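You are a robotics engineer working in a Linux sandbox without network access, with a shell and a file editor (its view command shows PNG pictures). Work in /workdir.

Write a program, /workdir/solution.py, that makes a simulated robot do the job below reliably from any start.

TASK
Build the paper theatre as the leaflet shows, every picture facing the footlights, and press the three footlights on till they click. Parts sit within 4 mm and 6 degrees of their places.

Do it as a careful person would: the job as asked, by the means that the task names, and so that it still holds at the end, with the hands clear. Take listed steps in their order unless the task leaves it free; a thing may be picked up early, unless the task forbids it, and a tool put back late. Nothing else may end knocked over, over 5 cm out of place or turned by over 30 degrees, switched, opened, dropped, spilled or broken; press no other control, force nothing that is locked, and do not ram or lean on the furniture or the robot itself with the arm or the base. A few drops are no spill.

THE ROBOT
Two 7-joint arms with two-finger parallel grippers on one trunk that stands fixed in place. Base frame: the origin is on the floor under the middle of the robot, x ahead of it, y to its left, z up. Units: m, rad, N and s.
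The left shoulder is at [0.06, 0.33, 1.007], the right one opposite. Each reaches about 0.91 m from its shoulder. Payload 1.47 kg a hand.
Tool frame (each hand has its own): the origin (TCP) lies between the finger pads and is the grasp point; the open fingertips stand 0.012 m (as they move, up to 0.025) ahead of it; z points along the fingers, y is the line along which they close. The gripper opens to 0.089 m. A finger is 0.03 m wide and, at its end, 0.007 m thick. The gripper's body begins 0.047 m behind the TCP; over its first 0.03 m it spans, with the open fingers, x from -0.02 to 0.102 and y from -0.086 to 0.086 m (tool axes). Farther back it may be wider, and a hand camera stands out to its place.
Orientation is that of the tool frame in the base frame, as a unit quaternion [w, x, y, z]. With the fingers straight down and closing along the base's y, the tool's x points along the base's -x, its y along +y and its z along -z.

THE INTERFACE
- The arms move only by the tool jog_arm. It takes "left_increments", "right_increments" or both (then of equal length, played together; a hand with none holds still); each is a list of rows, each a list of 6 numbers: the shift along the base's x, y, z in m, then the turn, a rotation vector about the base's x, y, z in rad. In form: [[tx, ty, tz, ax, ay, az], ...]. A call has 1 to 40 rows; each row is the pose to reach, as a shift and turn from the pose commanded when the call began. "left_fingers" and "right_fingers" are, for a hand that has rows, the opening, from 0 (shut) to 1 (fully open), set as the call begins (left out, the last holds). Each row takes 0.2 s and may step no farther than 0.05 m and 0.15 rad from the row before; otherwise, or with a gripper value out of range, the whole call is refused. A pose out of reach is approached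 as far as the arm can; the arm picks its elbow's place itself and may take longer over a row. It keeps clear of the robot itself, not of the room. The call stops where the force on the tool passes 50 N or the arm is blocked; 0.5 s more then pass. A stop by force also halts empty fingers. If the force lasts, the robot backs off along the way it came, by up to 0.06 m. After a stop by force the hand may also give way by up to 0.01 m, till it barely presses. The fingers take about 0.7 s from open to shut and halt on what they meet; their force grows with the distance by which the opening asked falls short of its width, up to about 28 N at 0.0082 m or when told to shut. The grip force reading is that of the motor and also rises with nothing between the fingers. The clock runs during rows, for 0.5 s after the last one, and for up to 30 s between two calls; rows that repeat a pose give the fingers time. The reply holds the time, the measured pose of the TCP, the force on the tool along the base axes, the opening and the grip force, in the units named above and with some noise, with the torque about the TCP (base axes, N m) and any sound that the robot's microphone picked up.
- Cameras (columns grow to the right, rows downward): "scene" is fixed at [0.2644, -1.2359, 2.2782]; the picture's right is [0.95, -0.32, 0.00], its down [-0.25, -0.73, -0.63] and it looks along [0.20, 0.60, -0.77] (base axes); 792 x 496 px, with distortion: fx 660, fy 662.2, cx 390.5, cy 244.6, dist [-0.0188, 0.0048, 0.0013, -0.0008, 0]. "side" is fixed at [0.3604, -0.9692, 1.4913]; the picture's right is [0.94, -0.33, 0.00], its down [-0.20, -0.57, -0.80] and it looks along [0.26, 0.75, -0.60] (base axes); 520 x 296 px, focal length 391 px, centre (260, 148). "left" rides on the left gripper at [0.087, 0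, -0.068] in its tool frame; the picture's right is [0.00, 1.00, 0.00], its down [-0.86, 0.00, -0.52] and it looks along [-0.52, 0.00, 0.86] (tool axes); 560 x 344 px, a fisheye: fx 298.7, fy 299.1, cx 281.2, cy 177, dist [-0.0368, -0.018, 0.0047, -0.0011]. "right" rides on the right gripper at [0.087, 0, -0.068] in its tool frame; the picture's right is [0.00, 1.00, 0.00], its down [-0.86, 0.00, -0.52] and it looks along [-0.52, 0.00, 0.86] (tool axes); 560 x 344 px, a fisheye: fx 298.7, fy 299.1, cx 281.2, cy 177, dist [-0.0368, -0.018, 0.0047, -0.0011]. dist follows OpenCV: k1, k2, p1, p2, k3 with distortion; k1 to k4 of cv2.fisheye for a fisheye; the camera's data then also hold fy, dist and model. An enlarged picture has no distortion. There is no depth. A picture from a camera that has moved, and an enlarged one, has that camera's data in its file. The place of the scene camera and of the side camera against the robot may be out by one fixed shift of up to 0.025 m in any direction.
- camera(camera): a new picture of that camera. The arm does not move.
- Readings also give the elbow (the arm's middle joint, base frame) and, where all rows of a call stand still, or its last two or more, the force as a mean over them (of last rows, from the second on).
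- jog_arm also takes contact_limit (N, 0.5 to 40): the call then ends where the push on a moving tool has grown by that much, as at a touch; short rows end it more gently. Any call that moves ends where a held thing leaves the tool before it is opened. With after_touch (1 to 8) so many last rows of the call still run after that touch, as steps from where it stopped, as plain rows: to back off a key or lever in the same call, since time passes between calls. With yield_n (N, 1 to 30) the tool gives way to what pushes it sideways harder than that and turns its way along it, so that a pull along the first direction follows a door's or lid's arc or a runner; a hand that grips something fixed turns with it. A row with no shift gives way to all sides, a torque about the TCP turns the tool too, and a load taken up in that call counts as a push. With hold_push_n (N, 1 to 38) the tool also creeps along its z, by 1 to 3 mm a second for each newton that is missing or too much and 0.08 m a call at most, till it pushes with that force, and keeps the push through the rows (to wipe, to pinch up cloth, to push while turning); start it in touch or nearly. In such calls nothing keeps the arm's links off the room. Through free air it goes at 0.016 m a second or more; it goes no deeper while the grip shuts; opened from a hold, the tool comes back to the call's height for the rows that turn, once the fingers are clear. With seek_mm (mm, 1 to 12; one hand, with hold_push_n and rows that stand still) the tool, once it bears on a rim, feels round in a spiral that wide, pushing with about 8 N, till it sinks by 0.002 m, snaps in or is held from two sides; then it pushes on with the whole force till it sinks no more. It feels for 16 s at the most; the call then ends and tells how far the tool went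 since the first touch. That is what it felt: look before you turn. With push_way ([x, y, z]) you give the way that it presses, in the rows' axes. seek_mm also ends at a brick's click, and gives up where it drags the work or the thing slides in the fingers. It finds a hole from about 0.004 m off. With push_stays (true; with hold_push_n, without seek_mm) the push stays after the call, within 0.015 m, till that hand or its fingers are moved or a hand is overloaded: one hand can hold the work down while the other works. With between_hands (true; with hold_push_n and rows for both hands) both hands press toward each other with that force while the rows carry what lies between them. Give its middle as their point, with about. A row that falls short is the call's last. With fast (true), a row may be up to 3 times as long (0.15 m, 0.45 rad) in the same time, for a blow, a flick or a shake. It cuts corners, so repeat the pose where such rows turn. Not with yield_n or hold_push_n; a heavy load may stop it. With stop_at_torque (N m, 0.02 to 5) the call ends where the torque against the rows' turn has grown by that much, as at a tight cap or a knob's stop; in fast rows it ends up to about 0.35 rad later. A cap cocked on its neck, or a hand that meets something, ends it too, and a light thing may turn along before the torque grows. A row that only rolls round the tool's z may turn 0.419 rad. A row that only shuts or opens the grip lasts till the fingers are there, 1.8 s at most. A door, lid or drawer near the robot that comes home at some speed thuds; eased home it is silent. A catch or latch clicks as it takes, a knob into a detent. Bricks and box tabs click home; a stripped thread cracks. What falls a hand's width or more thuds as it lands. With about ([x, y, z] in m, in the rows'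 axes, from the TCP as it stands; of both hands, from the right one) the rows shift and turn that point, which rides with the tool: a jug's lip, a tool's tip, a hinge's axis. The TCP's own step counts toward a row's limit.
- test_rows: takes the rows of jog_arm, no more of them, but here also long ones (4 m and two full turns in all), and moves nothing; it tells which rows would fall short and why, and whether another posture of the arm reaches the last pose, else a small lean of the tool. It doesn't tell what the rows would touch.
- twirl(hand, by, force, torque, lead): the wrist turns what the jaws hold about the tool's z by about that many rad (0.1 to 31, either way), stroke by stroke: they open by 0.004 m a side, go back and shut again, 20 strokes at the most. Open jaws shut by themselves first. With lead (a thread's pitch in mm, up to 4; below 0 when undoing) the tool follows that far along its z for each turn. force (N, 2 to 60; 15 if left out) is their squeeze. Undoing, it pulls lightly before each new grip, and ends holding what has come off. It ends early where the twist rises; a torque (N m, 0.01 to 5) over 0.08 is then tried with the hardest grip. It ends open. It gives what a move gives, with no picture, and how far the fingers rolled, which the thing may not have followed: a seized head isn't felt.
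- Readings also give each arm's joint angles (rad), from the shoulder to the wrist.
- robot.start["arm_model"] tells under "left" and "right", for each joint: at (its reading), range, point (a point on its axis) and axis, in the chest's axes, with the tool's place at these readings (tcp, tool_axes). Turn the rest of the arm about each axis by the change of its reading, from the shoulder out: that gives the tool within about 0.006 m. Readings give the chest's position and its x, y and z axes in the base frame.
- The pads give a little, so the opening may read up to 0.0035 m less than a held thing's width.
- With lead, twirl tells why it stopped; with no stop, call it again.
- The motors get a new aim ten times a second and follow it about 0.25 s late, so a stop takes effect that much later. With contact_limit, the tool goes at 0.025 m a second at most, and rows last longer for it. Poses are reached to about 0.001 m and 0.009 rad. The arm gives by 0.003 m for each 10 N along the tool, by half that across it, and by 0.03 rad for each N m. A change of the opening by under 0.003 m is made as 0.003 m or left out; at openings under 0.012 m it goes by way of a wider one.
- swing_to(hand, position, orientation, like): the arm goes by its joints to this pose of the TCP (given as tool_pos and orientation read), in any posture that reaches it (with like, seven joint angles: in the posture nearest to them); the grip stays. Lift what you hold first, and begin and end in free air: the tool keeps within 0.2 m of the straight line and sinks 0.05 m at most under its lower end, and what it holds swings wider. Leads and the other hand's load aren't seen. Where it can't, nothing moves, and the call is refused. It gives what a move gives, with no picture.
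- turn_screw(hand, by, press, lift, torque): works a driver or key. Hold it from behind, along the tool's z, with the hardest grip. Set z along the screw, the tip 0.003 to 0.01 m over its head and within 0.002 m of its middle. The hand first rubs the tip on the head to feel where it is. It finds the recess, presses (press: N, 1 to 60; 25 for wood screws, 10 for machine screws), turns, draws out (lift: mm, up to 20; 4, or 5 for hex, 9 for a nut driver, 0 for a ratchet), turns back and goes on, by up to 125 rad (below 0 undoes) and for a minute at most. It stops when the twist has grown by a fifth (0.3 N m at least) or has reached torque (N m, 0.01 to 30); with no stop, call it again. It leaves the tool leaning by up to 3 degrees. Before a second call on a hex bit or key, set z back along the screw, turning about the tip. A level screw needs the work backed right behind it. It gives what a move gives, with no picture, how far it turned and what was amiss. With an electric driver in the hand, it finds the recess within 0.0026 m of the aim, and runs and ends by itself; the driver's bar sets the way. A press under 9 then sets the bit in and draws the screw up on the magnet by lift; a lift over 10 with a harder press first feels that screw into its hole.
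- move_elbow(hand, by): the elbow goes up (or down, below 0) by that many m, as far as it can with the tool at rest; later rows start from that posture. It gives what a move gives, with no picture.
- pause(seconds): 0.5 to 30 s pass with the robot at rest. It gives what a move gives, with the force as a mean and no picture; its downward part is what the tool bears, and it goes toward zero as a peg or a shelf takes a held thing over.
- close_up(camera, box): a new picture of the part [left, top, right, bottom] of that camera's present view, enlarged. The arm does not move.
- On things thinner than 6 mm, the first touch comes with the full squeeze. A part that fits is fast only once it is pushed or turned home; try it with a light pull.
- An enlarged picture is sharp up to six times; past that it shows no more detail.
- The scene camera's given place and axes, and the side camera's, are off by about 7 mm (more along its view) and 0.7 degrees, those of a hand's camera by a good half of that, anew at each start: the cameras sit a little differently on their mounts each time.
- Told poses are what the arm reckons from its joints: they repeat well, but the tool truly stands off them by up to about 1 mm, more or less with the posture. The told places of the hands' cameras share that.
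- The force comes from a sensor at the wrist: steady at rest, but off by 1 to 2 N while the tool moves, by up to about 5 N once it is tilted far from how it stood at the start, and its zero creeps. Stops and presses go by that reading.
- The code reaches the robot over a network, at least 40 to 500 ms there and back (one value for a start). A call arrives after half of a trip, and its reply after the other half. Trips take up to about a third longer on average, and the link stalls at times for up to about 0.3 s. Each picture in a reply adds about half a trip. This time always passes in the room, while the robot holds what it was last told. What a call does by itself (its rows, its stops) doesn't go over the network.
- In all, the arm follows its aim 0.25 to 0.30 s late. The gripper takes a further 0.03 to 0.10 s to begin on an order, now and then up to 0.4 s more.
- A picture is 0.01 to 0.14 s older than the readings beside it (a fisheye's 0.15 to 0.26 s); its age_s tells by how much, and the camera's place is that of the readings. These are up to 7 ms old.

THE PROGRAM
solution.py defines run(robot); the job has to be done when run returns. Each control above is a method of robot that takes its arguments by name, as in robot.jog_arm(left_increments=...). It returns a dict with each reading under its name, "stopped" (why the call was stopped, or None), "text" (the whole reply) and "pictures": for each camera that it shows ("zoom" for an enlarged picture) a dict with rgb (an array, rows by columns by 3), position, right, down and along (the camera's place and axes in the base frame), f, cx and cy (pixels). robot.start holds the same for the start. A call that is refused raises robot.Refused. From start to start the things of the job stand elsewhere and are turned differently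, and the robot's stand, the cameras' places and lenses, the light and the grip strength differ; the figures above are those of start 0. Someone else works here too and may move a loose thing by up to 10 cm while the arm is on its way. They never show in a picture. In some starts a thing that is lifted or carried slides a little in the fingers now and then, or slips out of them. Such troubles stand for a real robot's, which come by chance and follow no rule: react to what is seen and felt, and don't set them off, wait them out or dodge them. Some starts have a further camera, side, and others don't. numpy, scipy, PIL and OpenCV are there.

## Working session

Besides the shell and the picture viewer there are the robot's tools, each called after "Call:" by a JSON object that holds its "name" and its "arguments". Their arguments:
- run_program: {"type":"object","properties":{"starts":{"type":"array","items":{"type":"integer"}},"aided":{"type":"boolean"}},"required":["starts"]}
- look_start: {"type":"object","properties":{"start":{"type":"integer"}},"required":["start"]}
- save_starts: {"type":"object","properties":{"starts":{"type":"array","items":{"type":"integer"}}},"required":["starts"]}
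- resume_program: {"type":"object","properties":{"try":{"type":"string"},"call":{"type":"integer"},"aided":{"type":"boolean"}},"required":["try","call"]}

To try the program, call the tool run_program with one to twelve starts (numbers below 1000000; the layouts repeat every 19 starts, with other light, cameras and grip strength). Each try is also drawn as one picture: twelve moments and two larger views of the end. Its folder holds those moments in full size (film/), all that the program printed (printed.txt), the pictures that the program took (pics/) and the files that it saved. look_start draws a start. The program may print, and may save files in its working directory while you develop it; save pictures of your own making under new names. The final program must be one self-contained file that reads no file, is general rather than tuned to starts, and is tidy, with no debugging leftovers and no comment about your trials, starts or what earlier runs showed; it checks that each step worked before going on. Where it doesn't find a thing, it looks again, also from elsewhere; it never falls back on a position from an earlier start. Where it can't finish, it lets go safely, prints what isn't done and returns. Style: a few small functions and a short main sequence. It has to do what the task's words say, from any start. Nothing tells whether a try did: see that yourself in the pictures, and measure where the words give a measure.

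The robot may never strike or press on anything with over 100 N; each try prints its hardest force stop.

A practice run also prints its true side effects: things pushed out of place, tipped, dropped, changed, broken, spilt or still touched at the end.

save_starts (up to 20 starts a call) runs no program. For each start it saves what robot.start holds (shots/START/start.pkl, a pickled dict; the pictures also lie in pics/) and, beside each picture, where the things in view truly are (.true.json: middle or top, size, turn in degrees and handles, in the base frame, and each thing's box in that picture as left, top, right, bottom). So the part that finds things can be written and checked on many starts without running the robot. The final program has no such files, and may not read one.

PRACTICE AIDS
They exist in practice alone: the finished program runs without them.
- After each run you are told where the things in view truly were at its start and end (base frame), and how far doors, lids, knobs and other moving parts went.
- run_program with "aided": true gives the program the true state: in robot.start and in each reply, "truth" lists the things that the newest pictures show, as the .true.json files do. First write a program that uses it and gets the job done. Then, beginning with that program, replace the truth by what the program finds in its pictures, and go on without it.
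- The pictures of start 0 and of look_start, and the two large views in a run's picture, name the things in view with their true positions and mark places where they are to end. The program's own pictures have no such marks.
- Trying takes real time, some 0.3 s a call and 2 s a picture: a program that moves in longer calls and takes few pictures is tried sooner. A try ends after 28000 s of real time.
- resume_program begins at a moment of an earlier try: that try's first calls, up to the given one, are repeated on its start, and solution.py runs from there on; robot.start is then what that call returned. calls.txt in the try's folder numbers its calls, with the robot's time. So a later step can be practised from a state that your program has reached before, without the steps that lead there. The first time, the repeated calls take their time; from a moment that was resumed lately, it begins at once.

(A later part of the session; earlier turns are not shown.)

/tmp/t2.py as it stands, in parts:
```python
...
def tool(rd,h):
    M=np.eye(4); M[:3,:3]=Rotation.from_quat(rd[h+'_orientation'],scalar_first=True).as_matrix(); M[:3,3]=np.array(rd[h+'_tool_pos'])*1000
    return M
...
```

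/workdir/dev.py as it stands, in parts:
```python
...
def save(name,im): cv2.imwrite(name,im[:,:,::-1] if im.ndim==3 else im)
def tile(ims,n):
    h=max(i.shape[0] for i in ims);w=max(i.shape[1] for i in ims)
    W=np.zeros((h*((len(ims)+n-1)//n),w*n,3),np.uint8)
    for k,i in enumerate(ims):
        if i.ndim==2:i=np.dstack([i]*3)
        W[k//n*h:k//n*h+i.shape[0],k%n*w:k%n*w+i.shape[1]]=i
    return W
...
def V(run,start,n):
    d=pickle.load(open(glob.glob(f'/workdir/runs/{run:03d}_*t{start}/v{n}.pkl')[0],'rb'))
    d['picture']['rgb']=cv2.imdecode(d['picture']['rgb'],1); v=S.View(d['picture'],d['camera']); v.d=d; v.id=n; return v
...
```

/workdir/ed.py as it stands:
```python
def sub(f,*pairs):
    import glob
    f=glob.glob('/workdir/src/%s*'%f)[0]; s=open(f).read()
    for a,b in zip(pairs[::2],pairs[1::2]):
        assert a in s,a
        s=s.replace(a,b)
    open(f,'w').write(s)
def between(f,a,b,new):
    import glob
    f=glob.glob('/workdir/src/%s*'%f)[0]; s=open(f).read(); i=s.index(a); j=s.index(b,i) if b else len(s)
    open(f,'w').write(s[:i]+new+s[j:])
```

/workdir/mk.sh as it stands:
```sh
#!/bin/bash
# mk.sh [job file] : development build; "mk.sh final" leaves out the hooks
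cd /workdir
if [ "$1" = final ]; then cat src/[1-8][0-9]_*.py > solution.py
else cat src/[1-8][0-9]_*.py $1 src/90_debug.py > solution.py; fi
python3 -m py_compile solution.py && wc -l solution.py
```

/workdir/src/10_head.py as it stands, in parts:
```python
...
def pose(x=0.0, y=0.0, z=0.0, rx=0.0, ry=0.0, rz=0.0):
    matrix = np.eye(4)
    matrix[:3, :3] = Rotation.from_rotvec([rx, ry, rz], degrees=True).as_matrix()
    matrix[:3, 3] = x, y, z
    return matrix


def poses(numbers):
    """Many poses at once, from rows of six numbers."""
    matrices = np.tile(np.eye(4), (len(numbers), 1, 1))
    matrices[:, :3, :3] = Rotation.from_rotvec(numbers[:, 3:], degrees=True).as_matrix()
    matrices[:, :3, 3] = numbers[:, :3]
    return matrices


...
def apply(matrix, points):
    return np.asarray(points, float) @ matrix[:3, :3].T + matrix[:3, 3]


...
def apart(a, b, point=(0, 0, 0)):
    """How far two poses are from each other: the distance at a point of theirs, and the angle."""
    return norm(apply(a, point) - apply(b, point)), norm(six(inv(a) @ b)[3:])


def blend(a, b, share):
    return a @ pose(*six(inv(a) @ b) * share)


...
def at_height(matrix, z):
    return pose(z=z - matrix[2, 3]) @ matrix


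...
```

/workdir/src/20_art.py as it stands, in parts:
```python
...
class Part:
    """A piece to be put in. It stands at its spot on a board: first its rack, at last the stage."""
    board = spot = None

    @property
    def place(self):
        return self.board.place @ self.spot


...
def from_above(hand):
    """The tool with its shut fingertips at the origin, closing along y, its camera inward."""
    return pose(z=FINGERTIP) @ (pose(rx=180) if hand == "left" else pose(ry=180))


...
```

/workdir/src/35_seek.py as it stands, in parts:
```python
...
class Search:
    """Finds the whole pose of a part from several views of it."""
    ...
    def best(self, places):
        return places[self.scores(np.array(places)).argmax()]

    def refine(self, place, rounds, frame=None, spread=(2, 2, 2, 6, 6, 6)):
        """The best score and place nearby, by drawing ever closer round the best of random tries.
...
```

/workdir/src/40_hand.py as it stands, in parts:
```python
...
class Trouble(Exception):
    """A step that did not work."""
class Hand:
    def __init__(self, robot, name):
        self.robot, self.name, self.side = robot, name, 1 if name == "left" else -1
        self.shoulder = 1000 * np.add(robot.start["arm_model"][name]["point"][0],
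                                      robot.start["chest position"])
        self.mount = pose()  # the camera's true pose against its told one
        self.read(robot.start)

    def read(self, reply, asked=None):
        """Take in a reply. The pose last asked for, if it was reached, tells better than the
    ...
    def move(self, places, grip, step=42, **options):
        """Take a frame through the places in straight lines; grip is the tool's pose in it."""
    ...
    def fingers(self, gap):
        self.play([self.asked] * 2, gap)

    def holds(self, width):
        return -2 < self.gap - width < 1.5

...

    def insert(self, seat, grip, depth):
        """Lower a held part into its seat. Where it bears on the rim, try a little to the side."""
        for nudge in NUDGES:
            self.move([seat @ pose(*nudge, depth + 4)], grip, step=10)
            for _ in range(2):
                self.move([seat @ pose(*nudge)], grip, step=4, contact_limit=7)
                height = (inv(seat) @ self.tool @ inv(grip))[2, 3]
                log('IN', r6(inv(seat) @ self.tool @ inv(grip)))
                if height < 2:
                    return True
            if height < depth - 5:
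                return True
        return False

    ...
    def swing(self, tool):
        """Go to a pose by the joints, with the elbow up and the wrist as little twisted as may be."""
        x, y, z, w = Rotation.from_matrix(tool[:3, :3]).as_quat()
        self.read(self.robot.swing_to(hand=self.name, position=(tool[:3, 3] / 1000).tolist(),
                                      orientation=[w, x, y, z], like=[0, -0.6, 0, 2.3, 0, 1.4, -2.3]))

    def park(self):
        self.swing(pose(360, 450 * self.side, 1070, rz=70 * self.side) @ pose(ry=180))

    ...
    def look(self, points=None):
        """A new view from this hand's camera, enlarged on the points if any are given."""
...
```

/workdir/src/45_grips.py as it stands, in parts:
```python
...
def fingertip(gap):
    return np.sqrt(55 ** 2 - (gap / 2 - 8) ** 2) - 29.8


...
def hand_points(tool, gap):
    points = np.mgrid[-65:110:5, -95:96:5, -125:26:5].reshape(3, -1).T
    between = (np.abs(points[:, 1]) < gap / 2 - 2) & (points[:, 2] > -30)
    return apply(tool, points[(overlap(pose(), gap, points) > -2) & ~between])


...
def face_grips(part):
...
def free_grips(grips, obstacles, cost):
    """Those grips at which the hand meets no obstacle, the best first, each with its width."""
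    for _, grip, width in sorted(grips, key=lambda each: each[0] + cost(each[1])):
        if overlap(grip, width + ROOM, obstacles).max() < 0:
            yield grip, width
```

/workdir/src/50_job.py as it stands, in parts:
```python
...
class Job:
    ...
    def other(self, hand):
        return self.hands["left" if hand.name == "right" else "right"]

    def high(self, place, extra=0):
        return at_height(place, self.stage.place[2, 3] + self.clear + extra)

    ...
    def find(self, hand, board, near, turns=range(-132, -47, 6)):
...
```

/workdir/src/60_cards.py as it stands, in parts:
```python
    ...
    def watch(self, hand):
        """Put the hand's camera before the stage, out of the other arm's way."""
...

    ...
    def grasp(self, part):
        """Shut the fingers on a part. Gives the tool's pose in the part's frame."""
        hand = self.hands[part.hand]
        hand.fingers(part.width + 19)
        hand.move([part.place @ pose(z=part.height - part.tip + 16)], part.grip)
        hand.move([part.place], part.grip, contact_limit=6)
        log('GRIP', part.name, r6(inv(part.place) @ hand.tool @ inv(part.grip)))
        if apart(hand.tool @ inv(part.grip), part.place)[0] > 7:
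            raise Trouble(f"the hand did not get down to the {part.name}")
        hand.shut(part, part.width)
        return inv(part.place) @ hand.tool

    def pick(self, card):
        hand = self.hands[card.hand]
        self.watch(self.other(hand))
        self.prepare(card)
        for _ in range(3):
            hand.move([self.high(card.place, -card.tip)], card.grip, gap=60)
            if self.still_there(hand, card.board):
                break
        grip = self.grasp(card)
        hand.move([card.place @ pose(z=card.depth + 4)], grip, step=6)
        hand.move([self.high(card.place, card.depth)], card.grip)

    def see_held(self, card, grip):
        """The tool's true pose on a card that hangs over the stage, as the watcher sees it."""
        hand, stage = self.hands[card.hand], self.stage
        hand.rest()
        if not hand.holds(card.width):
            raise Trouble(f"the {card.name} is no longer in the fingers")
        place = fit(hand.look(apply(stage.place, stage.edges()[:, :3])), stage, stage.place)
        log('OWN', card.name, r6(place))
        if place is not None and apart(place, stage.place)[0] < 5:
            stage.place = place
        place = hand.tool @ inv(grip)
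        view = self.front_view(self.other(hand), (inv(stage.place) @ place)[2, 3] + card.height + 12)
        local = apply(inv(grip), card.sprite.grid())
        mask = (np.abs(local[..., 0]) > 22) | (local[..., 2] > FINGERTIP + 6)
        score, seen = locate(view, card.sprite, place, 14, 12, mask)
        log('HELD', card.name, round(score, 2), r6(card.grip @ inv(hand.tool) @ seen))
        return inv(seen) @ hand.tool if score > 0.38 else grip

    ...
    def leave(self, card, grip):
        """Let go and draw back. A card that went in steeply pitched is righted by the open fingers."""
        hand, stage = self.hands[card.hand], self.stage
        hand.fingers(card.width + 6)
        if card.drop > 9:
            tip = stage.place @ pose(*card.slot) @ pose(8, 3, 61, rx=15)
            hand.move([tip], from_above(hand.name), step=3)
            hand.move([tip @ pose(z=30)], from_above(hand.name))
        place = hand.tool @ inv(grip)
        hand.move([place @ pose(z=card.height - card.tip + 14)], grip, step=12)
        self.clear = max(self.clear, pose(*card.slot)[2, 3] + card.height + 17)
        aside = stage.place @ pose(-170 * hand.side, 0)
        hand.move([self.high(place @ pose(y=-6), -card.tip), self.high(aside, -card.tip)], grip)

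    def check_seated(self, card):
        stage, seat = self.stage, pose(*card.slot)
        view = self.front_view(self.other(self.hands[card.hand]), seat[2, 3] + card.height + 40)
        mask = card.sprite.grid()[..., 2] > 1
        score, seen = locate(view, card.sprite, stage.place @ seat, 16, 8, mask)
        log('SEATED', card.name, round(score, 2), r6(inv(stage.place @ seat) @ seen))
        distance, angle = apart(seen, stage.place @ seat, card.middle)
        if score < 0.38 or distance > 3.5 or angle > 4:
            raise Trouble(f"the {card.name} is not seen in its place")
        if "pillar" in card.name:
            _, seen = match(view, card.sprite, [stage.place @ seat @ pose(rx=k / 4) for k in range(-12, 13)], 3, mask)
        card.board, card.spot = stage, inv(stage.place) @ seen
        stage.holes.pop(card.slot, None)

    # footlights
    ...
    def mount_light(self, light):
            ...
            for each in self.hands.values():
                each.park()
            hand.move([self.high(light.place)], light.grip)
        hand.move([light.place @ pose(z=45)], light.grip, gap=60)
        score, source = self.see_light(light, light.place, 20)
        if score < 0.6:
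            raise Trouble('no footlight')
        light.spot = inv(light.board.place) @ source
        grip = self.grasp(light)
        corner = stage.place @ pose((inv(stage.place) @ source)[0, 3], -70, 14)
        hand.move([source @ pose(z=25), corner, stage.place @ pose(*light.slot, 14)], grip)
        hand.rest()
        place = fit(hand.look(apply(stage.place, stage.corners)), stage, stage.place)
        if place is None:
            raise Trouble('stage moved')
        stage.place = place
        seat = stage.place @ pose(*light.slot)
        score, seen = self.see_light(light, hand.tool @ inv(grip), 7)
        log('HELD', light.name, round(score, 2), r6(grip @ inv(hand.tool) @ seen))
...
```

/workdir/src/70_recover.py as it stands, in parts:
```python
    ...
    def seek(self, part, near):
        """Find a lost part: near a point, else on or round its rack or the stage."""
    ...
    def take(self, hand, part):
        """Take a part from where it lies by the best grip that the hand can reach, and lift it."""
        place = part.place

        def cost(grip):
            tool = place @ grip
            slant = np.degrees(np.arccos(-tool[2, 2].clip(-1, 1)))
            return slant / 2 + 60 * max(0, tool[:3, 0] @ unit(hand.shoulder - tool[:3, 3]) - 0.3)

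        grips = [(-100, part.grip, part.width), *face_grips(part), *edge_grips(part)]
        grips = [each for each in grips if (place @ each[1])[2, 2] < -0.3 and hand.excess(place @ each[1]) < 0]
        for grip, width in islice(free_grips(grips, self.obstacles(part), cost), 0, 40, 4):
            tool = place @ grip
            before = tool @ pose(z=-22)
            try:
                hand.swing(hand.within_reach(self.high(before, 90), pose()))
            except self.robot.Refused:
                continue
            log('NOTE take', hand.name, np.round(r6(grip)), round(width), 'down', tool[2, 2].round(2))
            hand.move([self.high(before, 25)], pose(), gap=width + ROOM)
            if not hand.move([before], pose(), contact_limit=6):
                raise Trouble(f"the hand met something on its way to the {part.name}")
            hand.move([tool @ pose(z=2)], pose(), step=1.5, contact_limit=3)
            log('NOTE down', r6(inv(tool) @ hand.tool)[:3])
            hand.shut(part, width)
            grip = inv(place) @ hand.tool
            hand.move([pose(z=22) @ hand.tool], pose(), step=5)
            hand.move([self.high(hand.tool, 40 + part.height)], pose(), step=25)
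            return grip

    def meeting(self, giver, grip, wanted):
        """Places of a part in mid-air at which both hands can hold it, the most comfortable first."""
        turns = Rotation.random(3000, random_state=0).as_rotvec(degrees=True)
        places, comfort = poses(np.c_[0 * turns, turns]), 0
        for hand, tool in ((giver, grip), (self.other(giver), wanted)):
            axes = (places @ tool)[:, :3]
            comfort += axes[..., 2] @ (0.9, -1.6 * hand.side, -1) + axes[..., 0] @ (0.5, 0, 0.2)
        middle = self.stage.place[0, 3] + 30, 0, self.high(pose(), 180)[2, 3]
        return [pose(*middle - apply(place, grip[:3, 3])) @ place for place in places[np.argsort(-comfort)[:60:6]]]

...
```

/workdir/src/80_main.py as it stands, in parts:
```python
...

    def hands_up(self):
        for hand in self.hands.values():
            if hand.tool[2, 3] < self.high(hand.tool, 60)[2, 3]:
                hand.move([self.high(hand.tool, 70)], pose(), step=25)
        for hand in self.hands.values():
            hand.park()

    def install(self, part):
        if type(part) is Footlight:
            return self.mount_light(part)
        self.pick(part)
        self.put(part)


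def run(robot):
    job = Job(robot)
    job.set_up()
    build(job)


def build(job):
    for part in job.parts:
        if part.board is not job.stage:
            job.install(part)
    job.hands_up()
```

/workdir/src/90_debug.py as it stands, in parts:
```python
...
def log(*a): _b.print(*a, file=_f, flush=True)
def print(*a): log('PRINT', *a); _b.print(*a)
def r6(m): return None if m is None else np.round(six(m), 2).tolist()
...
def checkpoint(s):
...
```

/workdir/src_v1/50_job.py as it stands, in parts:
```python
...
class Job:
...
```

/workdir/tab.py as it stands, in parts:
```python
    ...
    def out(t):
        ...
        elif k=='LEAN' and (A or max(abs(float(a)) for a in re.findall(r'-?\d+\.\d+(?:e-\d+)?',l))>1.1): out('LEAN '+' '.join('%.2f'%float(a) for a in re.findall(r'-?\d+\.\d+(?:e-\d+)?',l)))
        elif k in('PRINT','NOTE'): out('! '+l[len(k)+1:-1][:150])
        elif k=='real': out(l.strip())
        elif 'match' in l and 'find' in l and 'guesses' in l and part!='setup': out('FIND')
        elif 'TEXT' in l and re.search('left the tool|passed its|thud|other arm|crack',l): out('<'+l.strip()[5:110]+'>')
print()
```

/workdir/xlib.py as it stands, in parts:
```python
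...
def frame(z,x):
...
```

```bash
cd /workdir && python3 - <<'E'
from ed import *
between('40','    def holds(self','    def insert(','''    def holds(self):
        return self.gap > 1 and self.reply[f"{self.name}_gripper_force"] > 4

    def shut(self, part, place, width):
        """Grip a part that is at this place: its faces hard, its edges too lightly to buckle it."""
        opening, part.holder = self.gap, self
        if abs(width - part.width) < 1:
            self.fingers(0)
            caught = -2 < self.gap - width < 1.5
        else:
            for gap in np.arange(width + 5, width - 9, -1.5):
                self.fingers(gap + 5.5)
                self.fingers(gap)
                if caught := self.holds() and self.gap > gap + 0.4:
                    break
        if not caught:
            self.fingers(opening)
            raise Trouble(f"the fingers missed the {part.name}")
        self.grip = inv(place) @ self.tool

''')
sub('40','''        self.read(robot.start)
''','''        self.grip = None  # the tool's pose in the frame of the part that it holds
        self.read(robot.start)
''')
sub('20','    board = spot = None\n','    board = spot = holder = None\n')
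sub('60','''        hand.shut(part, part.width)
        return inv(part.place) @ hand.tool
''','''        hand.shut(part, part.place, part.width)
''','''        """Shut the fingers on a part. Gives the tool's pose in the part's frame."""
''','','''        grip = self.grasp(card)
        hand.move([card.place @ pose(z=card.depth + 4)], grip, step=6)''','''        self.grasp(card)
        hand.move([card.place @ pose(z=card.depth + 4)], hand.grip, step=6)''','hand.holds(card.width)','hand.holds()',
'''        grip = self.grasp(light)
''','''        self.grasp(light)
        grip = hand.grip
''')
sub('70','''            hand.shut(part, width)
            grip = inv(place) @ hand.tool
''','''            hand.shut(part, place, width)
''','''step=25)
            return grip
''','''step=25)
            return True
        return False
''')
between('70','    def meeting(',None,'''    def meet(self, giver, wanted):
        """Hold a part out in mid-air, turned to suit both arms, with the other hand before its grip."""
        taker = self.other(giver)
        turns = Rotation.random(3000, random_state=0).as_rotvec(degrees=True)
        places, comfort = poses(np.c_[0 * turns, turns]), 0
        for hand, grip in ((giver, giver.grip), (taker, wanted)):
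            axes = (places @ grip)[:, :3]
            comfort += axes[..., 2] @ (0.9, -1.6 * hand.side, -1) + axes[..., 0] @ (0.5, 0, 0.2)
        middle = self.stage.place[0, 3] + 30, 0, self.high(pose(), 180)[2, 3]
        for place in places[np.argsort(-comfort)[:60:6]]:
            place = pose(*middle - apply(place, wanted[:3, 3])) @ place
            with suppress(self.robot.Refused):
                giver.swing(place @ giver.grip)
                taker.swing(place @ wanted @ pose(z=-120))
                log('NOTE over', taker.name, np.round(r6(wanted)), 'z', giver.tool[:3, 2].round(1), taker.tool[:3, 2].round(1))
                return
        raise Trouble("the hands cannot meet")

    def see_pivoted(self, hand, part):
        """Correct the grip on a card that is held by its edges, and so may have swung round in the
        fingers. Tells by how much it has."""
        pivot = hand.grip @ pose(z=fingertip(hand.gap) - 1.5)
        search, before = Search(part, [hand.look()]), hand.tool @ inv(hand.grip)
        place = search.best([before @ pivot @ pose(ry=turn) @ inv(pivot) for turn in range(-90, 91, 3)])
        score, place = search.refine(place, 12, pivot, (1.5, 0.5, 1, 0.5, 3, 3))
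        log('NOTE pivot', search.views[0].id, round(score, 2), r6(inv(before @ pivot) @ place @ pivot))
        hand.grip = inv(place) @ hand.tool
        return apart(place, before)[1]

    def hand_over(self, part):
        """Pass a part to the other hand, which takes it as nearly as it can by the part's own grip,
        or opposite to that if it is to pass the part back."""
        giver, taker = part.holder, self.other(part.holder)
        own = taker.name == part.hand
        way = part.grip[:3, 2] * (1 if own else -1)
        grips = face_grips(part) + [(-100, part.grip, part.width)] * own
        for _ in range(3):
            free = free_grips(grips, hand_points(giver.grip, giver.gap), lambda grip: -60 * grip[:3, 2] @ way)
            wanted, _ = next(free, (None, None))
            if wanted is None:
                raise Trouble(f"there is no room for both hands on the {part.name}")
            taker.park()
            self.meet(giver, wanted)
            if not giver.holds():
                raise Trouble(f"the {part.name} is no longer in the fingers")
            if giver.gap < part.width + 2 or self.see_pivoted(giver, part) < 15:
                break
        place = giver.tool @ inv(giver.grip)
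        taker.move([place @ wanted @ pose(z=-40)], pose(), gap=part.width + ROOM + 4)
        taker.move([place @ wanted], pose(), step=4, contact_limit=5)
        log('NOTE met', r6(inv(place @ wanted) @ taker.tool)[:3])
        taker.shut(part, place, part.width)
        giver.fingers(giver.gap + ROOM)
        giver.move([giver.tool @ pose(z=-110)], pose(), step=20)
        giver.park()

    def retrieve(self, part):
        """After a trouble, see where things are, and get the part into its own hand by its own grip."""
        own = self.hands[part.hand]
        holder = part.holder or own
        near, rack = holder.tool[:3, 3], self.racks[part.hand]
        self.hands_up()
        self.find(self.other(holder), self.stage, self.stage.place[:3, 3])
        self.other(holder).park()
        if not holder.holds():
            self.find(own, rack, rack.place[:3, 3])
            self.seek(part, near)
            if max(apart(part.place, self.stage.place @ pose(*part.slot), part.middle)) < 3:
                return self.seat(part, part.place)
            if not any(self.take(hand, part) for hand in (own, self.other(own))):
                raise Trouble(f"no hand can get at the {part.name}")
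        for _ in range(6):
            if part.holder is own and max(apart(own.grip, part.grip)) < 8:
                own.swing(self.high(self.stage.place @ pose(-140 * own.side), 70) @ part.grip)
                return self.watch(self.other(own))
            self.hand_over(part)
        raise Trouble(f"the {part.name} could not be taken by its top")

''')
sub('60','''        card.board, card.spot = stage, inv(stage.place) @ seen
        stage.holes.pop(card.slot, None)
''','''        self.seat(card, seen)

    def seat(self, part, place):
        part.board, part.spot = self.stage, inv(self.stage.place) @ place
        self.stage.holes.pop(part.slot, None)
        self.clear = max(self.clear, pose(*part.slot)[2, 3] + part.height + 17)
''','''        self.clear = max(self.clear, pose(*card.slot)[2, 3] + card.height + 17)
        aside = stage.place @ pose(-170 * hand.side, 0)
        hand.move([self.high(place @ pose(y=-6), -card.tip), self.high(aside, -card.tip)], grip)
''','''        aside = stage.place @ pose(-170 * hand.side, 0)
        extra = max(0, pose(*card.slot)[2, 3] + card.height + 17 - self.clear) - card.tip
        hand.move([self.high(place @ pose(y=-6), extra), self.high(aside, extra)], grip)
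''')
between('80','    def hands_up','def run','''    def hands_up(self):
        """Lift the hands clear. An empty one is parked, one that holds a part waits over its rack."""
        for hand in self.hands.values():
            if hand.tool[2, 3] < self.high(hand.tool, 100)[2, 3]:
                hand.move([self.high(hand.tool, 140)], pose(), step=25)
        for hand in sorted(self.hands.values(), key=Hand.holds):
            if hand.holds():
                hand.swing(self.high(self.racks[hand.name].place @ pose(y=-60), 170) @ from_above(hand.name))
            else:
                hand.park()

    def install(self, part):
        if type(part) is Footlight:
            return self.mount_light(part)
        for fetch in [self.pick] + [self.retrieve] * TRIES:
            try:
                fetch(part)
                if part.board is not self.stage:
                    self.put(part)
                return
            except (Trouble, self.robot.Refused) as trouble:
                print(f"Trouble with the {part.name}: {trouble}")
        raise Trouble(f"the {part.name} could not be put in")


TRIES = 4
''')
E
cat > e.py <<'E'
import random
TRIES=2
_put0=Job.put
def build(job):
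    rng=random.Random(int(job.stage.place[0,3]*1000)); k=rng.randrange(3); todo=set()
    def put(job,card):
        if card not in todo: return _put0(job,card)
        todo.remove(card); hand=job.hands[card.hand]
        a=hand.tool@inv(card.grip); b=at_height(job.stage.place@pose(*card.slot),a[2,3])
        p=blend(a,b,rng.uniform(0.05,0.95))@pose(rx=rng.uniform(-6,6),ry=rng.uniform(-12,12))
        hand.move([p],card.grip); hand.fingers(40)
        log('NOTE drop',_calls[0],np.round(apply(inv(job.stage.place),p[:3,3]))); checkpoint(job)
        raise Trouble('dropped')
    Job.put=put
    for i,card in enumerate(job.parts[:16]):
        if card.board is job.stage: continue
        if i%3==k: todo.add(card)
        try: job.install(card)
        except Trouble as t:
            log('NOTE GAVE UP',t); job.hands_up()
            for h in job.hands.values():
                if h.holds(): h.park(); h.fingers(80); card.spot=pose(z=-700)
            if 'pillar' in card.name or card.name=='beam': break
    job.hands_up()
E
./mk.sh e.py
```

```text
1443 solution.py
```

Call:
{"name": "run_program", "arguments": {"starts": [15,4,8,14], "aided": true}}

```text
start 15: the program ran to its end; ended at 2150 s after 918 calls; force stops 0; side effects: none; picture: runs/034_start15/film.png
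truly, at the start (base frame, m): theatre stage middle [0.701, -0.103, 0.758], turned -89.0 degrees; night sky backdrop middle [0.779, 0.182, 0.814], turned -89.0 degrees; pine cut-out middle [0.72, 0.256, 0.81], turned -89.0 degrees; pine cut-out middle [0.77, -0.445, 0.81], turned -90.0 degrees; cottage cut-out middle [0.645, -0.295, 0.782], turned -90.0 degrees; left oak cut-out middle [0.772, -0.377, 0.809], turned -90.0 degrees; right oak cut-out middle [0.72, 0.109, 0.809], turned -89.0 degrees; deer cut-out middle [0.656, 0.181, 0.785], turned -89.0 degrees; fern cut-out middle [0.655, 0.256, 0.77], turned -89.0 degrees; fern cut-out middle [0.645, -0.435, 0.77], turned -90.0 degrees; fox cut-out middle [0.656, 0.106, 0.774], turned -89.0 degrees; toadstool cut-out middle [0.645, -0.365, 0.769], turned -90.0 degrees; hare cut-out middle [0.6, 0.255, 0.773], turned -89.0 degrees; left curtain pillar middle [0.719, 0.179, 0.819], turned -89.0 degrees; right curtain pillar middle [0.772, -0.292, 0.819], turned -90.0 degrees; star crest middle [0.601, 0.15, 0.768], turned -89.0 degrees
truly, at the end (base frame, m): theatre stage middle [0.602, -0.095, 0.758], turned -90.0 degrees; night sky backdrop middle [0.67, -0.096, 0.825], turned -90.0 degrees; pine cut-out middle [0.644, -0.036, 0.821], turned -90.0 degrees; pine cut-out middle [0.644, -0.156, 0.821], turned -90.0 degrees; cottage cut-out middle [0.644, -0.09, 0.793], turned -90.0 degrees; left oak cut-out middle [0.616, -0.026, 0.82], turned -90.0 degrees; right oak cut-out middle [0.699, -0.054, 0.757], turned -2.0 degrees; deer cut-out middle [0.618, -0.121, 0.796], turned -90.0 degrees; fern cut-out middle [0.592, -0.035, 0.781], turned -90.0 degrees; fern cut-out middle [0.592, -0.156, 0.781], turned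 -90.0 degrees; fox cut-out middle [0.592, -0.082, 0.785], turned -91.0 degrees; toadstool cut-out middle [0.566, -0.057, 0.78], turned -90.0 degrees; hare cut-out middle [0.584, 0.047, 0.766], turned 91.0 degrees; left curtain pillar middle [0.567, -0.008, 0.83], turned -91.0 degrees; right curtain pillar middle [0.565, -0.182, 0.83], turned -91.0 degrees; star crest middle [0.595, 0.149, 0.768], turned -90.0 degrees
Trouble with the left pine: dropped
Trouble with the right oak: dropped
Trouble with the right oak: no hand can get at the right oak
Trouble with the right oak: no hand can get at the right oak
Trouble with the left fern: dropped
Trouble with the hare: dropped
Trouble with the hare: no hand can get at the hare
Trouble with the hare: the fingers missed the hare
Trouble with the beam: dropped
Trouble with the beam: the beam was not found
Trouble with the beam: the beam was not found

start 4: the program ran to its end; ended at 1979 s after 1063 calls; force stops 0; side effects: theatre pine on the floor; theatre cottage on the floor; theatre deer on the floor; theatre oak r is still touched; picture: runs/034_start4/film.png
truly, at the start (base frame, m): theatre stage middle [0.71, -0.186, 0.758], turned -85.0 degrees; night sky backdrop middle [0.768, 0.085, 0.814], turned -90.0 degrees; pine cut-out middle [0.71, 0.16, 0.81], turned -90.0 degrees; pine cut-out middle [0.783, -0.554, 0.81], turned -87.0 degrees; cottage cut-out middle [0.651, -0.41, 0.782], turned -87.0 degrees; left oak cut-out middle [0.782, -0.486, 0.809], turned -87.0 degrees; right oak cut-out middle [0.708, 0.013, 0.809], turned -90.0 degrees; deer cut-out middle [0.645, 0.086, 0.785], turned -90.0 degrees; fern cut-out middle [0.645, 0.16, 0.77], turned -90.0 degrees; fern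 cut-out middle [0.658, -0.55, 0.77], turned -87.0 degrees; fox cut-out middle [0.645, 0.01, 0.774], turned -90.0 degrees; toadstool cut-out middle [0.655, -0.48, 0.769], turned -87.0 degrees; hare cut-out middle [0.59, 0.16, 0.773], turned -90.0 degrees; left curtain pillar middle [0.708, 0.083, 0.819], turned -90.0 degrees; right curtain pillar middle [0.778, -0.401, 0.819], turned -87.0 degrees; star crest middle [0.59, 0.055, 0.768], turned -90.0 degrees
truly, at the end (base frame, m): theatre stage middle [0.6, -0.198, 0.758], turned -90.0 degrees; night sky backdrop middle [0.692, -0.256, 0.769], turned -49.0 degrees; pine cut-out middle [0.434, 0.446, 0.001], turned -115.0 degrees; pine cut-out middle [0.759, -0.362, 0.764], turned -93.0 degrees; cottage cut-out middle [0.352, -0.519, 0.001], turned 30.0 degrees; left oak cut-out middle [0.747, -0.49, 0.809], turned -87.0 degrees; right oak cut-out middle [0.617, -0.269, 1.005], turned -88.0 degrees; deer cut-out middle [0.56, 0.287, 0.001], turned 132.0 degrees; fern cut-out middle [0.645, 0.16, 0.77], turned -90.0 degrees; fern cut-out middle [0.624, -0.553, 0.77], turned -87.0 degrees; fox cut-out middle [0.645, 0.01, 0.774], turned -90.0 degrees; toadstool cut-out middle [0.621, -0.483, 0.769], turned -87.0 degrees; hare cut-out middle [0.59, 0.16, 0.773], turned -90.0 degrees; left curtain pillar middle [0.708, 0.083, 0.819], turned -90.0 degrees; right curtain pillar middle [0.743, -0.405, 0.819], turned -87.0 degrees; star crest middle [0.59, 0.055, 0.768], turned -90.0 degrees
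Trouble with the backdrop: dropped
Trouble with the backdrop: no hand can get at the backdrop
Trouble with the backdrop: no hand can get at the backdrop
Trouble with the cottage: the cottage does not go in
Trouble with the cottage: the cottage does not go in
Trouble with the cottage: the cottage does not go in
Trouble with the left pine: the left pine does not go in
Trouble with the left pine: the left pine does not go in
Trouble with the left pine: the left pine does not go in
Trouble with the right pine: dropped
Trouble with the right pine: the fingers missed the right pine
Trouble with the right pine: the fingers missed the right pine
Trouble with the deer: the deer does not go in
Trouble with the deer: the deer does not go in
Trouble with the deer: the deer does not go in
Trouble with the right oak: the right oak does not go in
Trouble with the right oak: it found no way there; nothing moved
Trouble with the right oak: it found no way there; nothing moved
Refused: it found no way there; nothing moved

start 8: the program ran to its end; ended at 1649 s after 821 calls; force stops 0; side effects: none; picture: runs/034_start8/film.png
truly, at the start (base frame, m): theatre stage middle [0.551, -0.098, 0.758], turned -93.0 degrees; night sky backdrop middle [0.668, 0.185, 0.814], turned -90.0 degrees; pine cut-out middle [0.61, 0.26, 0.81], turned -90.0 degrees; pine cut-out middle [0.67, -0.445, 0.81], turned -90.0 degrees; cottage cut-out middle [0.545, -0.295, 0.782], turned -90.0 degrees; left oak cut-out middle [0.672, -0.377, 0.809], turned -90.0 degrees; right oak cut-out middle [0.608, 0.113, 0.809], turned -90.0 degrees; deer cut-out middle [0.545, 0.186, 0.785], turned -90.0 degrees; fern cut-out middle [0.545, 0.26, 0.77], turned -90.0 degrees; fern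 cut-out middle [0.545, -0.435, 0.77], turned -90.0 degrees; fox cut-out middle [0.545, 0.11, 0.774], turned -90.0 degrees; toadstool cut-out middle [0.545, -0.365, 0.769], turned -90.0 degrees; hare cut-out middle [0.49, 0.26, 0.773], turned -90.0 degrees; left curtain pillar middle [0.608, 0.183, 0.819], turned -90.0 degrees; right curtain pillar middle [0.672, -0.292, 0.819], turned -90.0 degrees; star crest middle [0.49, 0.155, 0.768], turned -90.0 degrees
truly, at the end (base frame, m): theatre stage middle [0.496, -0.088, 0.758], turned -91.0 degrees; night sky backdrop middle [0.567, -0.089, 0.825], turned -91.0 degrees; pine cut-out middle [0.539, -0.029, 0.821], turned -91.0 degrees; pine cut-out middle [0.541, -0.143, 0.823], turned -90.0 degrees; cottage cut-out middle [0.538, -0.084, 0.793], turned -91.0 degrees; left oak cut-out middle [0.513, -0.02, 0.82], turned -90.0 degrees; right oak cut-out middle [0.511, -0.158, 0.82], turned -91.0 degrees; deer cut-out middle [0.512, -0.114, 0.796], turned -91.0 degrees; fern cut-out middle [0.487, -0.029, 0.781], turned -91.0 degrees; fern cut-out middle [0.486, -0.149, 0.781], turned -91.0 degrees; fox cut-out middle [0.535, 0.049, 0.777], turned -82.0 degrees; toadstool cut-out middle [0.483, -0.109, 0.771], turned 138.0 degrees; hare cut-out middle [0.46, -0.118, 0.784], turned -90.0 degrees; left curtain pillar middle [0.461, -0.002, 0.83], turned -91.0 degrees; right curtain pillar middle [0.526, -0.186, 0.809], turned -78.0 degrees; star crest middle [0.49, 0.155, 0.768], turned -90.0 degrees
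Trouble with the cottage: dropped
Trouble with the deer: dropped
Trouble with the fox: dropped
Trouble with the fox: the fox was not found
Trouble with the fox: the hand met something on its way to the fox
Trouble with the toadstool: dropped
Trouble with the toadstool: no hand can get at the toadstool
Trouble with the toadstool: the fingers missed the toadstool
Trouble with the right pillar: dropped
Trouble with the right pillar: the fingers missed the right pillar
Trouble with the right pillar: the fingers missed the right pillar

start 14: the program ran to its end; ended at 401 s after 170 calls; force stops 0; side effects: theatre cottage is still touched; picture: runs/034_start14/film.png
truly, at the start (base frame, m): theatre stage middle [0.619, -0.091, 0.758], turned -97.0 degrees; night sky backdrop middle [0.718, 0.185, 0.814], turned -90.0 degrees; pine cut-out middle [0.66, 0.26, 0.81], turned -90.0 degrees; pine cut-out middle [0.733, -0.457, 0.81], turned -91.0 degrees; cottage cut-out middle [0.61, -0.305, 0.782], turned -91.0 degrees; left oak cut-out middle [0.736, -0.389, 0.809], turned -91.0 degrees; right oak cut-out middle [0.658, 0.113, 0.809], turned -90.0 degrees; deer cut-out middle [0.595, 0.186, 0.785], turned -90.0 degrees; fern cut-out middle [0.595, 0.26, 0.77], turned -90.0 degrees; fern cut-out middle [0.608, -0.445, 0.77], turned -91.0 degrees; fox cut-out middle [0.595, 0.11, 0.774], turned -90.0 degrees; toadstool cut-out middle [0.609, -0.375, 0.769], turned -91.0 degrees; hare cut-out middle [0.54, 0.26, 0.773], turned -90.0 degrees; left curtain pillar middle [0.658, 0.183, 0.819], turned -90.0 degrees; right curtain pillar middle [0.738, -0.304, 0.819], turned -91.0 degrees; star crest middle [0.54, 0.155, 0.768], turned -90.0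 degrees
truly, at the end (base frame, m): theatre stage middle [0.55, -0.095, 0.758], turned -90.0 degrees; night sky backdrop middle [0.618, -0.095, 0.825], turned -90.0 degrees; pine cut-out middle [0.66, 0.26, 0.81], turned -90.0 degrees; pine cut-out middle [0.733, -0.457, 0.81], turned -91.0 degrees; cottage cut-out middle [0.577, 0.049, 1.113], turned -3.0 degrees; left oak cut-out middle [0.737, -0.389, 0.809], turned -91.0 degrees; right oak cut-out middle [0.658, 0.113, 0.809], turned -90.0 degrees; deer cut-out middle [0.595, 0.186, 0.785], turned -90.0 degrees; fern cut-out middle [0.595, 0.26, 0.77], turned -90.0 degrees; fern cut-out middle [0.608, -0.445, 0.77], turned -91.0 degrees; fox cut-out middle [0.595, 0.11, 0.774], turned -90.0 degrees; toadstool cut-out middle [0.609, -0.375, 0.769], turned -91.0 degrees; hare cut-out middle [0.54, 0.26, 0.773], turned -90.0 degrees; left curtain pillar middle [0.658, 0.183, 0.819], turned -90.0 degrees; right curtain pillar middle [0.739, -0.305, 0.819], turned -91.0 degrees; star crest middle [0.54, 0.155, 0.768], turned -90.0 degrees
Trouble with the cottage: dropped
Trouble with the cottage: it found no way there; nothing moved
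Trouble with the cottage: it found no way there; nothing moved
Refused: it found no way there; nothing moved
```

```bash
cd /workdir && python3 - <<'E'
s=open('tab.py').read()
s=s.replace("out('! '+l[len(k)+1:-1][:150])","out('! '+re.sub(r'\\.(?=[ \\]])','',re.sub(r' +',' ',re.sub('Trouble with the .*?: ','T:',l[len(k)+1:-1])))[:110])")
s=s.replace("        elif 'match' in l and 'find' in l and 'guesses' in l and part!='setup': out('FIND')\n","")
open('tab.py','w').write(s)
E
python3 tab.py 34 15 8 14
```

```text
--- 14 (L14)
  cottage 86: <heard: thud> ! drop 97 [198 60 174] ! T:dropped ! seek 0.58 [30, 31, 32, 33, 34, 35] [ 584 -320 767 94 -17 -31] ! take right [ -1 19 23 85 -35 35] 64 down -0.98 ! down [0.55, -0.25, 1.43] ! over left [-13 0 -22 0 0 0] z [ 0.4 0.7 -0.5] [ 0.5 -0.7 -0.5] ! pivot 36 0.27 [-0.97, 0.98, 0.51, -1.08, -3.18, 1.88] ! met [-0.28, -0.66, 0.02] ! over right [ 8 0 72 0 180 0] z [-0.1 -1 -0 ] [0.1 1 0 ] ! met [0.38, 0.47, -0.26] ! T:it found no way there; nothing moved ! T:it found no way there; nothing moved ! GAVE UP the cottage could not be put in ! Refused: it found no way there; nothing moved real 348 cpu 37
--- 15 (L15)
  left pine 127: <heard: thud> ! drop 138 [-106 52 175] ! T:dropped ! seek 0.66 [38, 39, 40, 41, 42, 43] [634 7 772 73 -63 -62] ! take left [ -0 23 38 69 69 -69] 40 down -1.0 ! down [0.57, -0.14, 1.64] ! over right [ 27 0 -12 0 -30 0] z [-0.1 -0.6 -0.8] [ 0.4 0.7 -0.6] ! pivot 44 0.41 [0.18, -0.18, -0.34, -0.02, -1.06, -0.14] ! met [-0.09, -0.21, -0.45] ! over left [ -8 0 113 177 -0 31] z [0.1 1 0.1] [-0.2 -0.9 -0.3] ! met [-0.13, -0.0, -0.18]
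  right oak 265: <heard: thud> ! drop 276 [-130 87 174] ! T:dropped ! seek 0.61 [61, 62, 63, 64, 65, 66] [702 -4 755 82 34 -38] ! T:no hand can get at the right oak ! seek 0.22 [71, 72, 73, 74, 75, 76] [320 448 840 -92 118 39] ! seek 0.18 [77, 78, 79, 80, 81, 82] [871 364 741 -6 -48 114] ! seek 0.3 [83, 84, 85, 86, 87, 88] [531 -90 770 3 125 121] ! seek 0.59 [89, 90, 91, 92, 93, 94] [702 -5 756 80 33 -39] ! T:no hand can get at the right oak ! GAVE UP the right oak could not be put in
  left fern 436: <heard: thud> ! drop 447 [-108 -1 173] ! T:dropped ! seek 0.72 [108, 109, 110, 111, 112, 113] [593 35 768 50 -91 -70] ! take left [ -0 18 10 16 -119 119] 52 down -0.97 ! down [-0.28, -0.3, 1.16] ! over right [ 28 0 -4 0 -45 0] z [ 0.1 -0.5 -0.9] [ 0.6 0.7 -0.3] ! pivot 114 0.45 [-1.96, -0.56, 2.69, 0.25, -1.31, 0.53] ! met [-0.62, -0.1, 0.41] ! over left [-26 0 39 165 -0 72] z [0 1 0] [-0 -1 -0] ! met [0.06, -0.17, -0.07] H 0.81 -2.9,0.0,2.1 r3.6
  hare 582: <heard: thud> ! drop 593 [-214 -21 174] ! T:dropped ! seek 0.49 [131, 132, 133, 134, 135, 136] [581 6 768 88 1 1] ! T:no hand can get at the hare ! seek 0.47 [141, 142, 143, 144, 145, 146] [569 527 747 73 52 83] ! take left [ 5 16 14 91 -29 -6] 57 down -0.99 ! down [0.08, 0.06, 1.17] ! T:the fingers missed the hare ! GAVE UP the hare could not be put in
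  beam 723: <heard: thud> ! drop 738 [ 73 2 170] ! T:dropped ! seek 0.31 [162, 163, 164, 165, 166, 167] [ 606 -168 768 4 -3 -92] ! seek 0.13 [168, 169, 170, 171, 172, 173] [ 566 -338 771 -111 -111 30] ! seek 0.24 [174, 175, 176, 177, 178, 179] [ 592 -152 810 107 89 66] ! seek 0.12 [180, 181, 182, 183, 184, 185] [618 -96 783 84 -87 -55] ! T:the beam was not found ! seek 0.15 [190, 191, 192, 193, 194, 195] [ 480 -452 782 103 103 37] ! seek 0.19 [196, 197, 198, 199, 200, 201] [ 748 -390 824 93 39 118] ! seek 0.19 [202, 203, 204, 205, 206, 207] [ 534 -94 783 -119 -118 17] ! seek 0.1 [208, 209, 210, 211, 212, 213] [659 -77 819 -77 105 -19] ! T:the beam was not found ! GAVE UP the beam could not be put in real 2475 cpu 574
--- 8 (L8)
  cottage 90: <heard: thud> ! drop 101 [183 52 174] ! T:dropped ! seek 0.57 [30, 31, 32, 33, 34, 35] [ 545 -285 776 52 54 -80] ! take right [-37 0 13 156 0 90] 3 down -0.99 ! down [0.49, -0.3, 1.61] ! over left [ 5 0 -22 0 0 0] z [ 0.5 0.8 -0 ] [ 0.4 -0.9 -0.3] ! met [0.11, -0.13, 0.05] ! over right [ 8 0 72 0 180 0] z [ 0 -1 -0] [-0 1 0] ! met [-0.6, -0.23, -0.62]
  deer 213: <heard: thud> ! drop 224 [-168 35 174] ! T:dropped ! seek 0.57 [52, 53, 54, 55, 56, 57] [531 98 780 -87 -32 -56] ! take left [ 4 -19 11 -70 -41 61] 56 down -0.95 ! down [-0.07, -0.83, 1.38] ! over right [-34 0 24 0 30 0] z [ 0.2 -0.8 -0.6] [ 0.5 0.7 -0.5] ! pivot 58 0.22 [-2.21, -0.87, 1.52, -0.04, 4.11, -0.89] ! met [-0.6, 0.38, -0.62] ! over left [ 13 0 48 0 180 0] z [ 0.3 1 -0 ] [ 0.1 -0.9 -0.3] ! met [0.06, 0.3, 0.56] ! over right [ 28 0 -7 0 -30 0] z [ 0.3 -1 -0 ] [0.2 1 0.2] ! met [-0.36, 0.21, 0.19] ! over left [-18 0 73 177 -0 31] z [ 0.3 0.9 -0.1] [-0.5 -0.9 0.1] ! met [-0.23, -0.16, -0.61]
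  fox 385: <heard: thud> ! drop 396 [-174 39 174] ! T:dropped ! seek 0.37 [75, 76, 77, 78, 79, 80] [534 63 775 67 51 -71] ! seek 0.31 [81, 82, 83, 84, 85, 86] [ 838 75 810 -130 79 -86] ! seek 0.4 [87, 88, 89, 90, 91, 92] [ 529 -188 775 104 60 68] ! seek 0.39 [93, 94, 95, 96, 97, 98] [853 -4 815 -79 54 49] ! T:the fox was not found ! seek 0.46 [103, 104, 105, 106, 107, 108] [469 529 744 1 119 125] ! take left [ -0 22 12 52 91 -91] 45 down -1.0 ! T:the hand met something on its way to the fox ! GAVE UP the fox could not be put in
  toadstool 562: <heard: thud> ! drop 573 [-20 -31 174] ! T:dropped ! seek 0.62 [122, 123, 124, 125, 126, 127] [ 486 -106 772 -43 -100 94] ! T:no hand can get at the toadstool ! seek 0.44 [132, 133, 134, 135, 136, 137] [ 468 -347 760 -6 119 122] ! take right [ 4 26 10 -23 115 -115] 47 down -0.97 ! down [-0.11, 0.43, 1.6] ! T:the fingers missed the toadstool ! GAVE UP the toadstool could not be put in
  hare 663: IN 0.6,-0.9,12.8 IN 0.1,0.8,15.0 IN 0.0,1.1,15.0 IN 0.4,-1.0,13.0 IN 0.1,-0.8,13.0 IN 2.2,2.9,16.1 IN 2.0,2.1,16.2 IN -2.3,-0.4,12.8 IN -2.6,-0.3,12.8 IN -0.2,-1.2,13.5 IN -0.2,-1.1,13.5 IN 0.2,3.1,16.7 IN -0.0,3.2,16.7 IN -0.4,-0.8,1.1
  right pillar 731: <heard: thud> ! drop 742 [121 15 174] ! T:dropped ! seek 0.41 [153, 154, 155, 156, 157, 158] [ 421 -183 779 -82 -48 -47] ! take right [ 32 0 18 0 -45 0] 3 down -0.63 ! down [0.7, -0.58, 2.22] ! T:the fingers missed the right pillar ! seek 0.43 [163, 164, 165, 166, 167, 168] [ 420 -182 779 -81 -50 -50] ! take right [ 32 0 18 0 -45 0] 3 down -0.65 ! down [0.56, 0.47, 2.73] ! T:the fingers missed the right pillar ! GAVE UP the right pillar could not be put in real 1811 cpu 176
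```

```bash
cd /workdir && export OMP_NUM_THREADS=1; python3 - <<'E'
from dev import *
ims=[]
for s,ns in ((8,(153,155,157,75,77,79,122,124,126)),(15,(162,164,166,131,133,135,62,64,65))):
    for n in ns:
        im=V(34,s,n).picture['rgb'].copy(); im=cv2.resize(im,None,fx=0.58,fy=0.58,interpolation=cv2.INTER_AREA); cv2.putText(im,str(n),(4,18),0,0.6,(255,255,0),2); ims.append(im[:300])
save('v/a.png',tile(ims,6))
E
```

```text
(no output)
```

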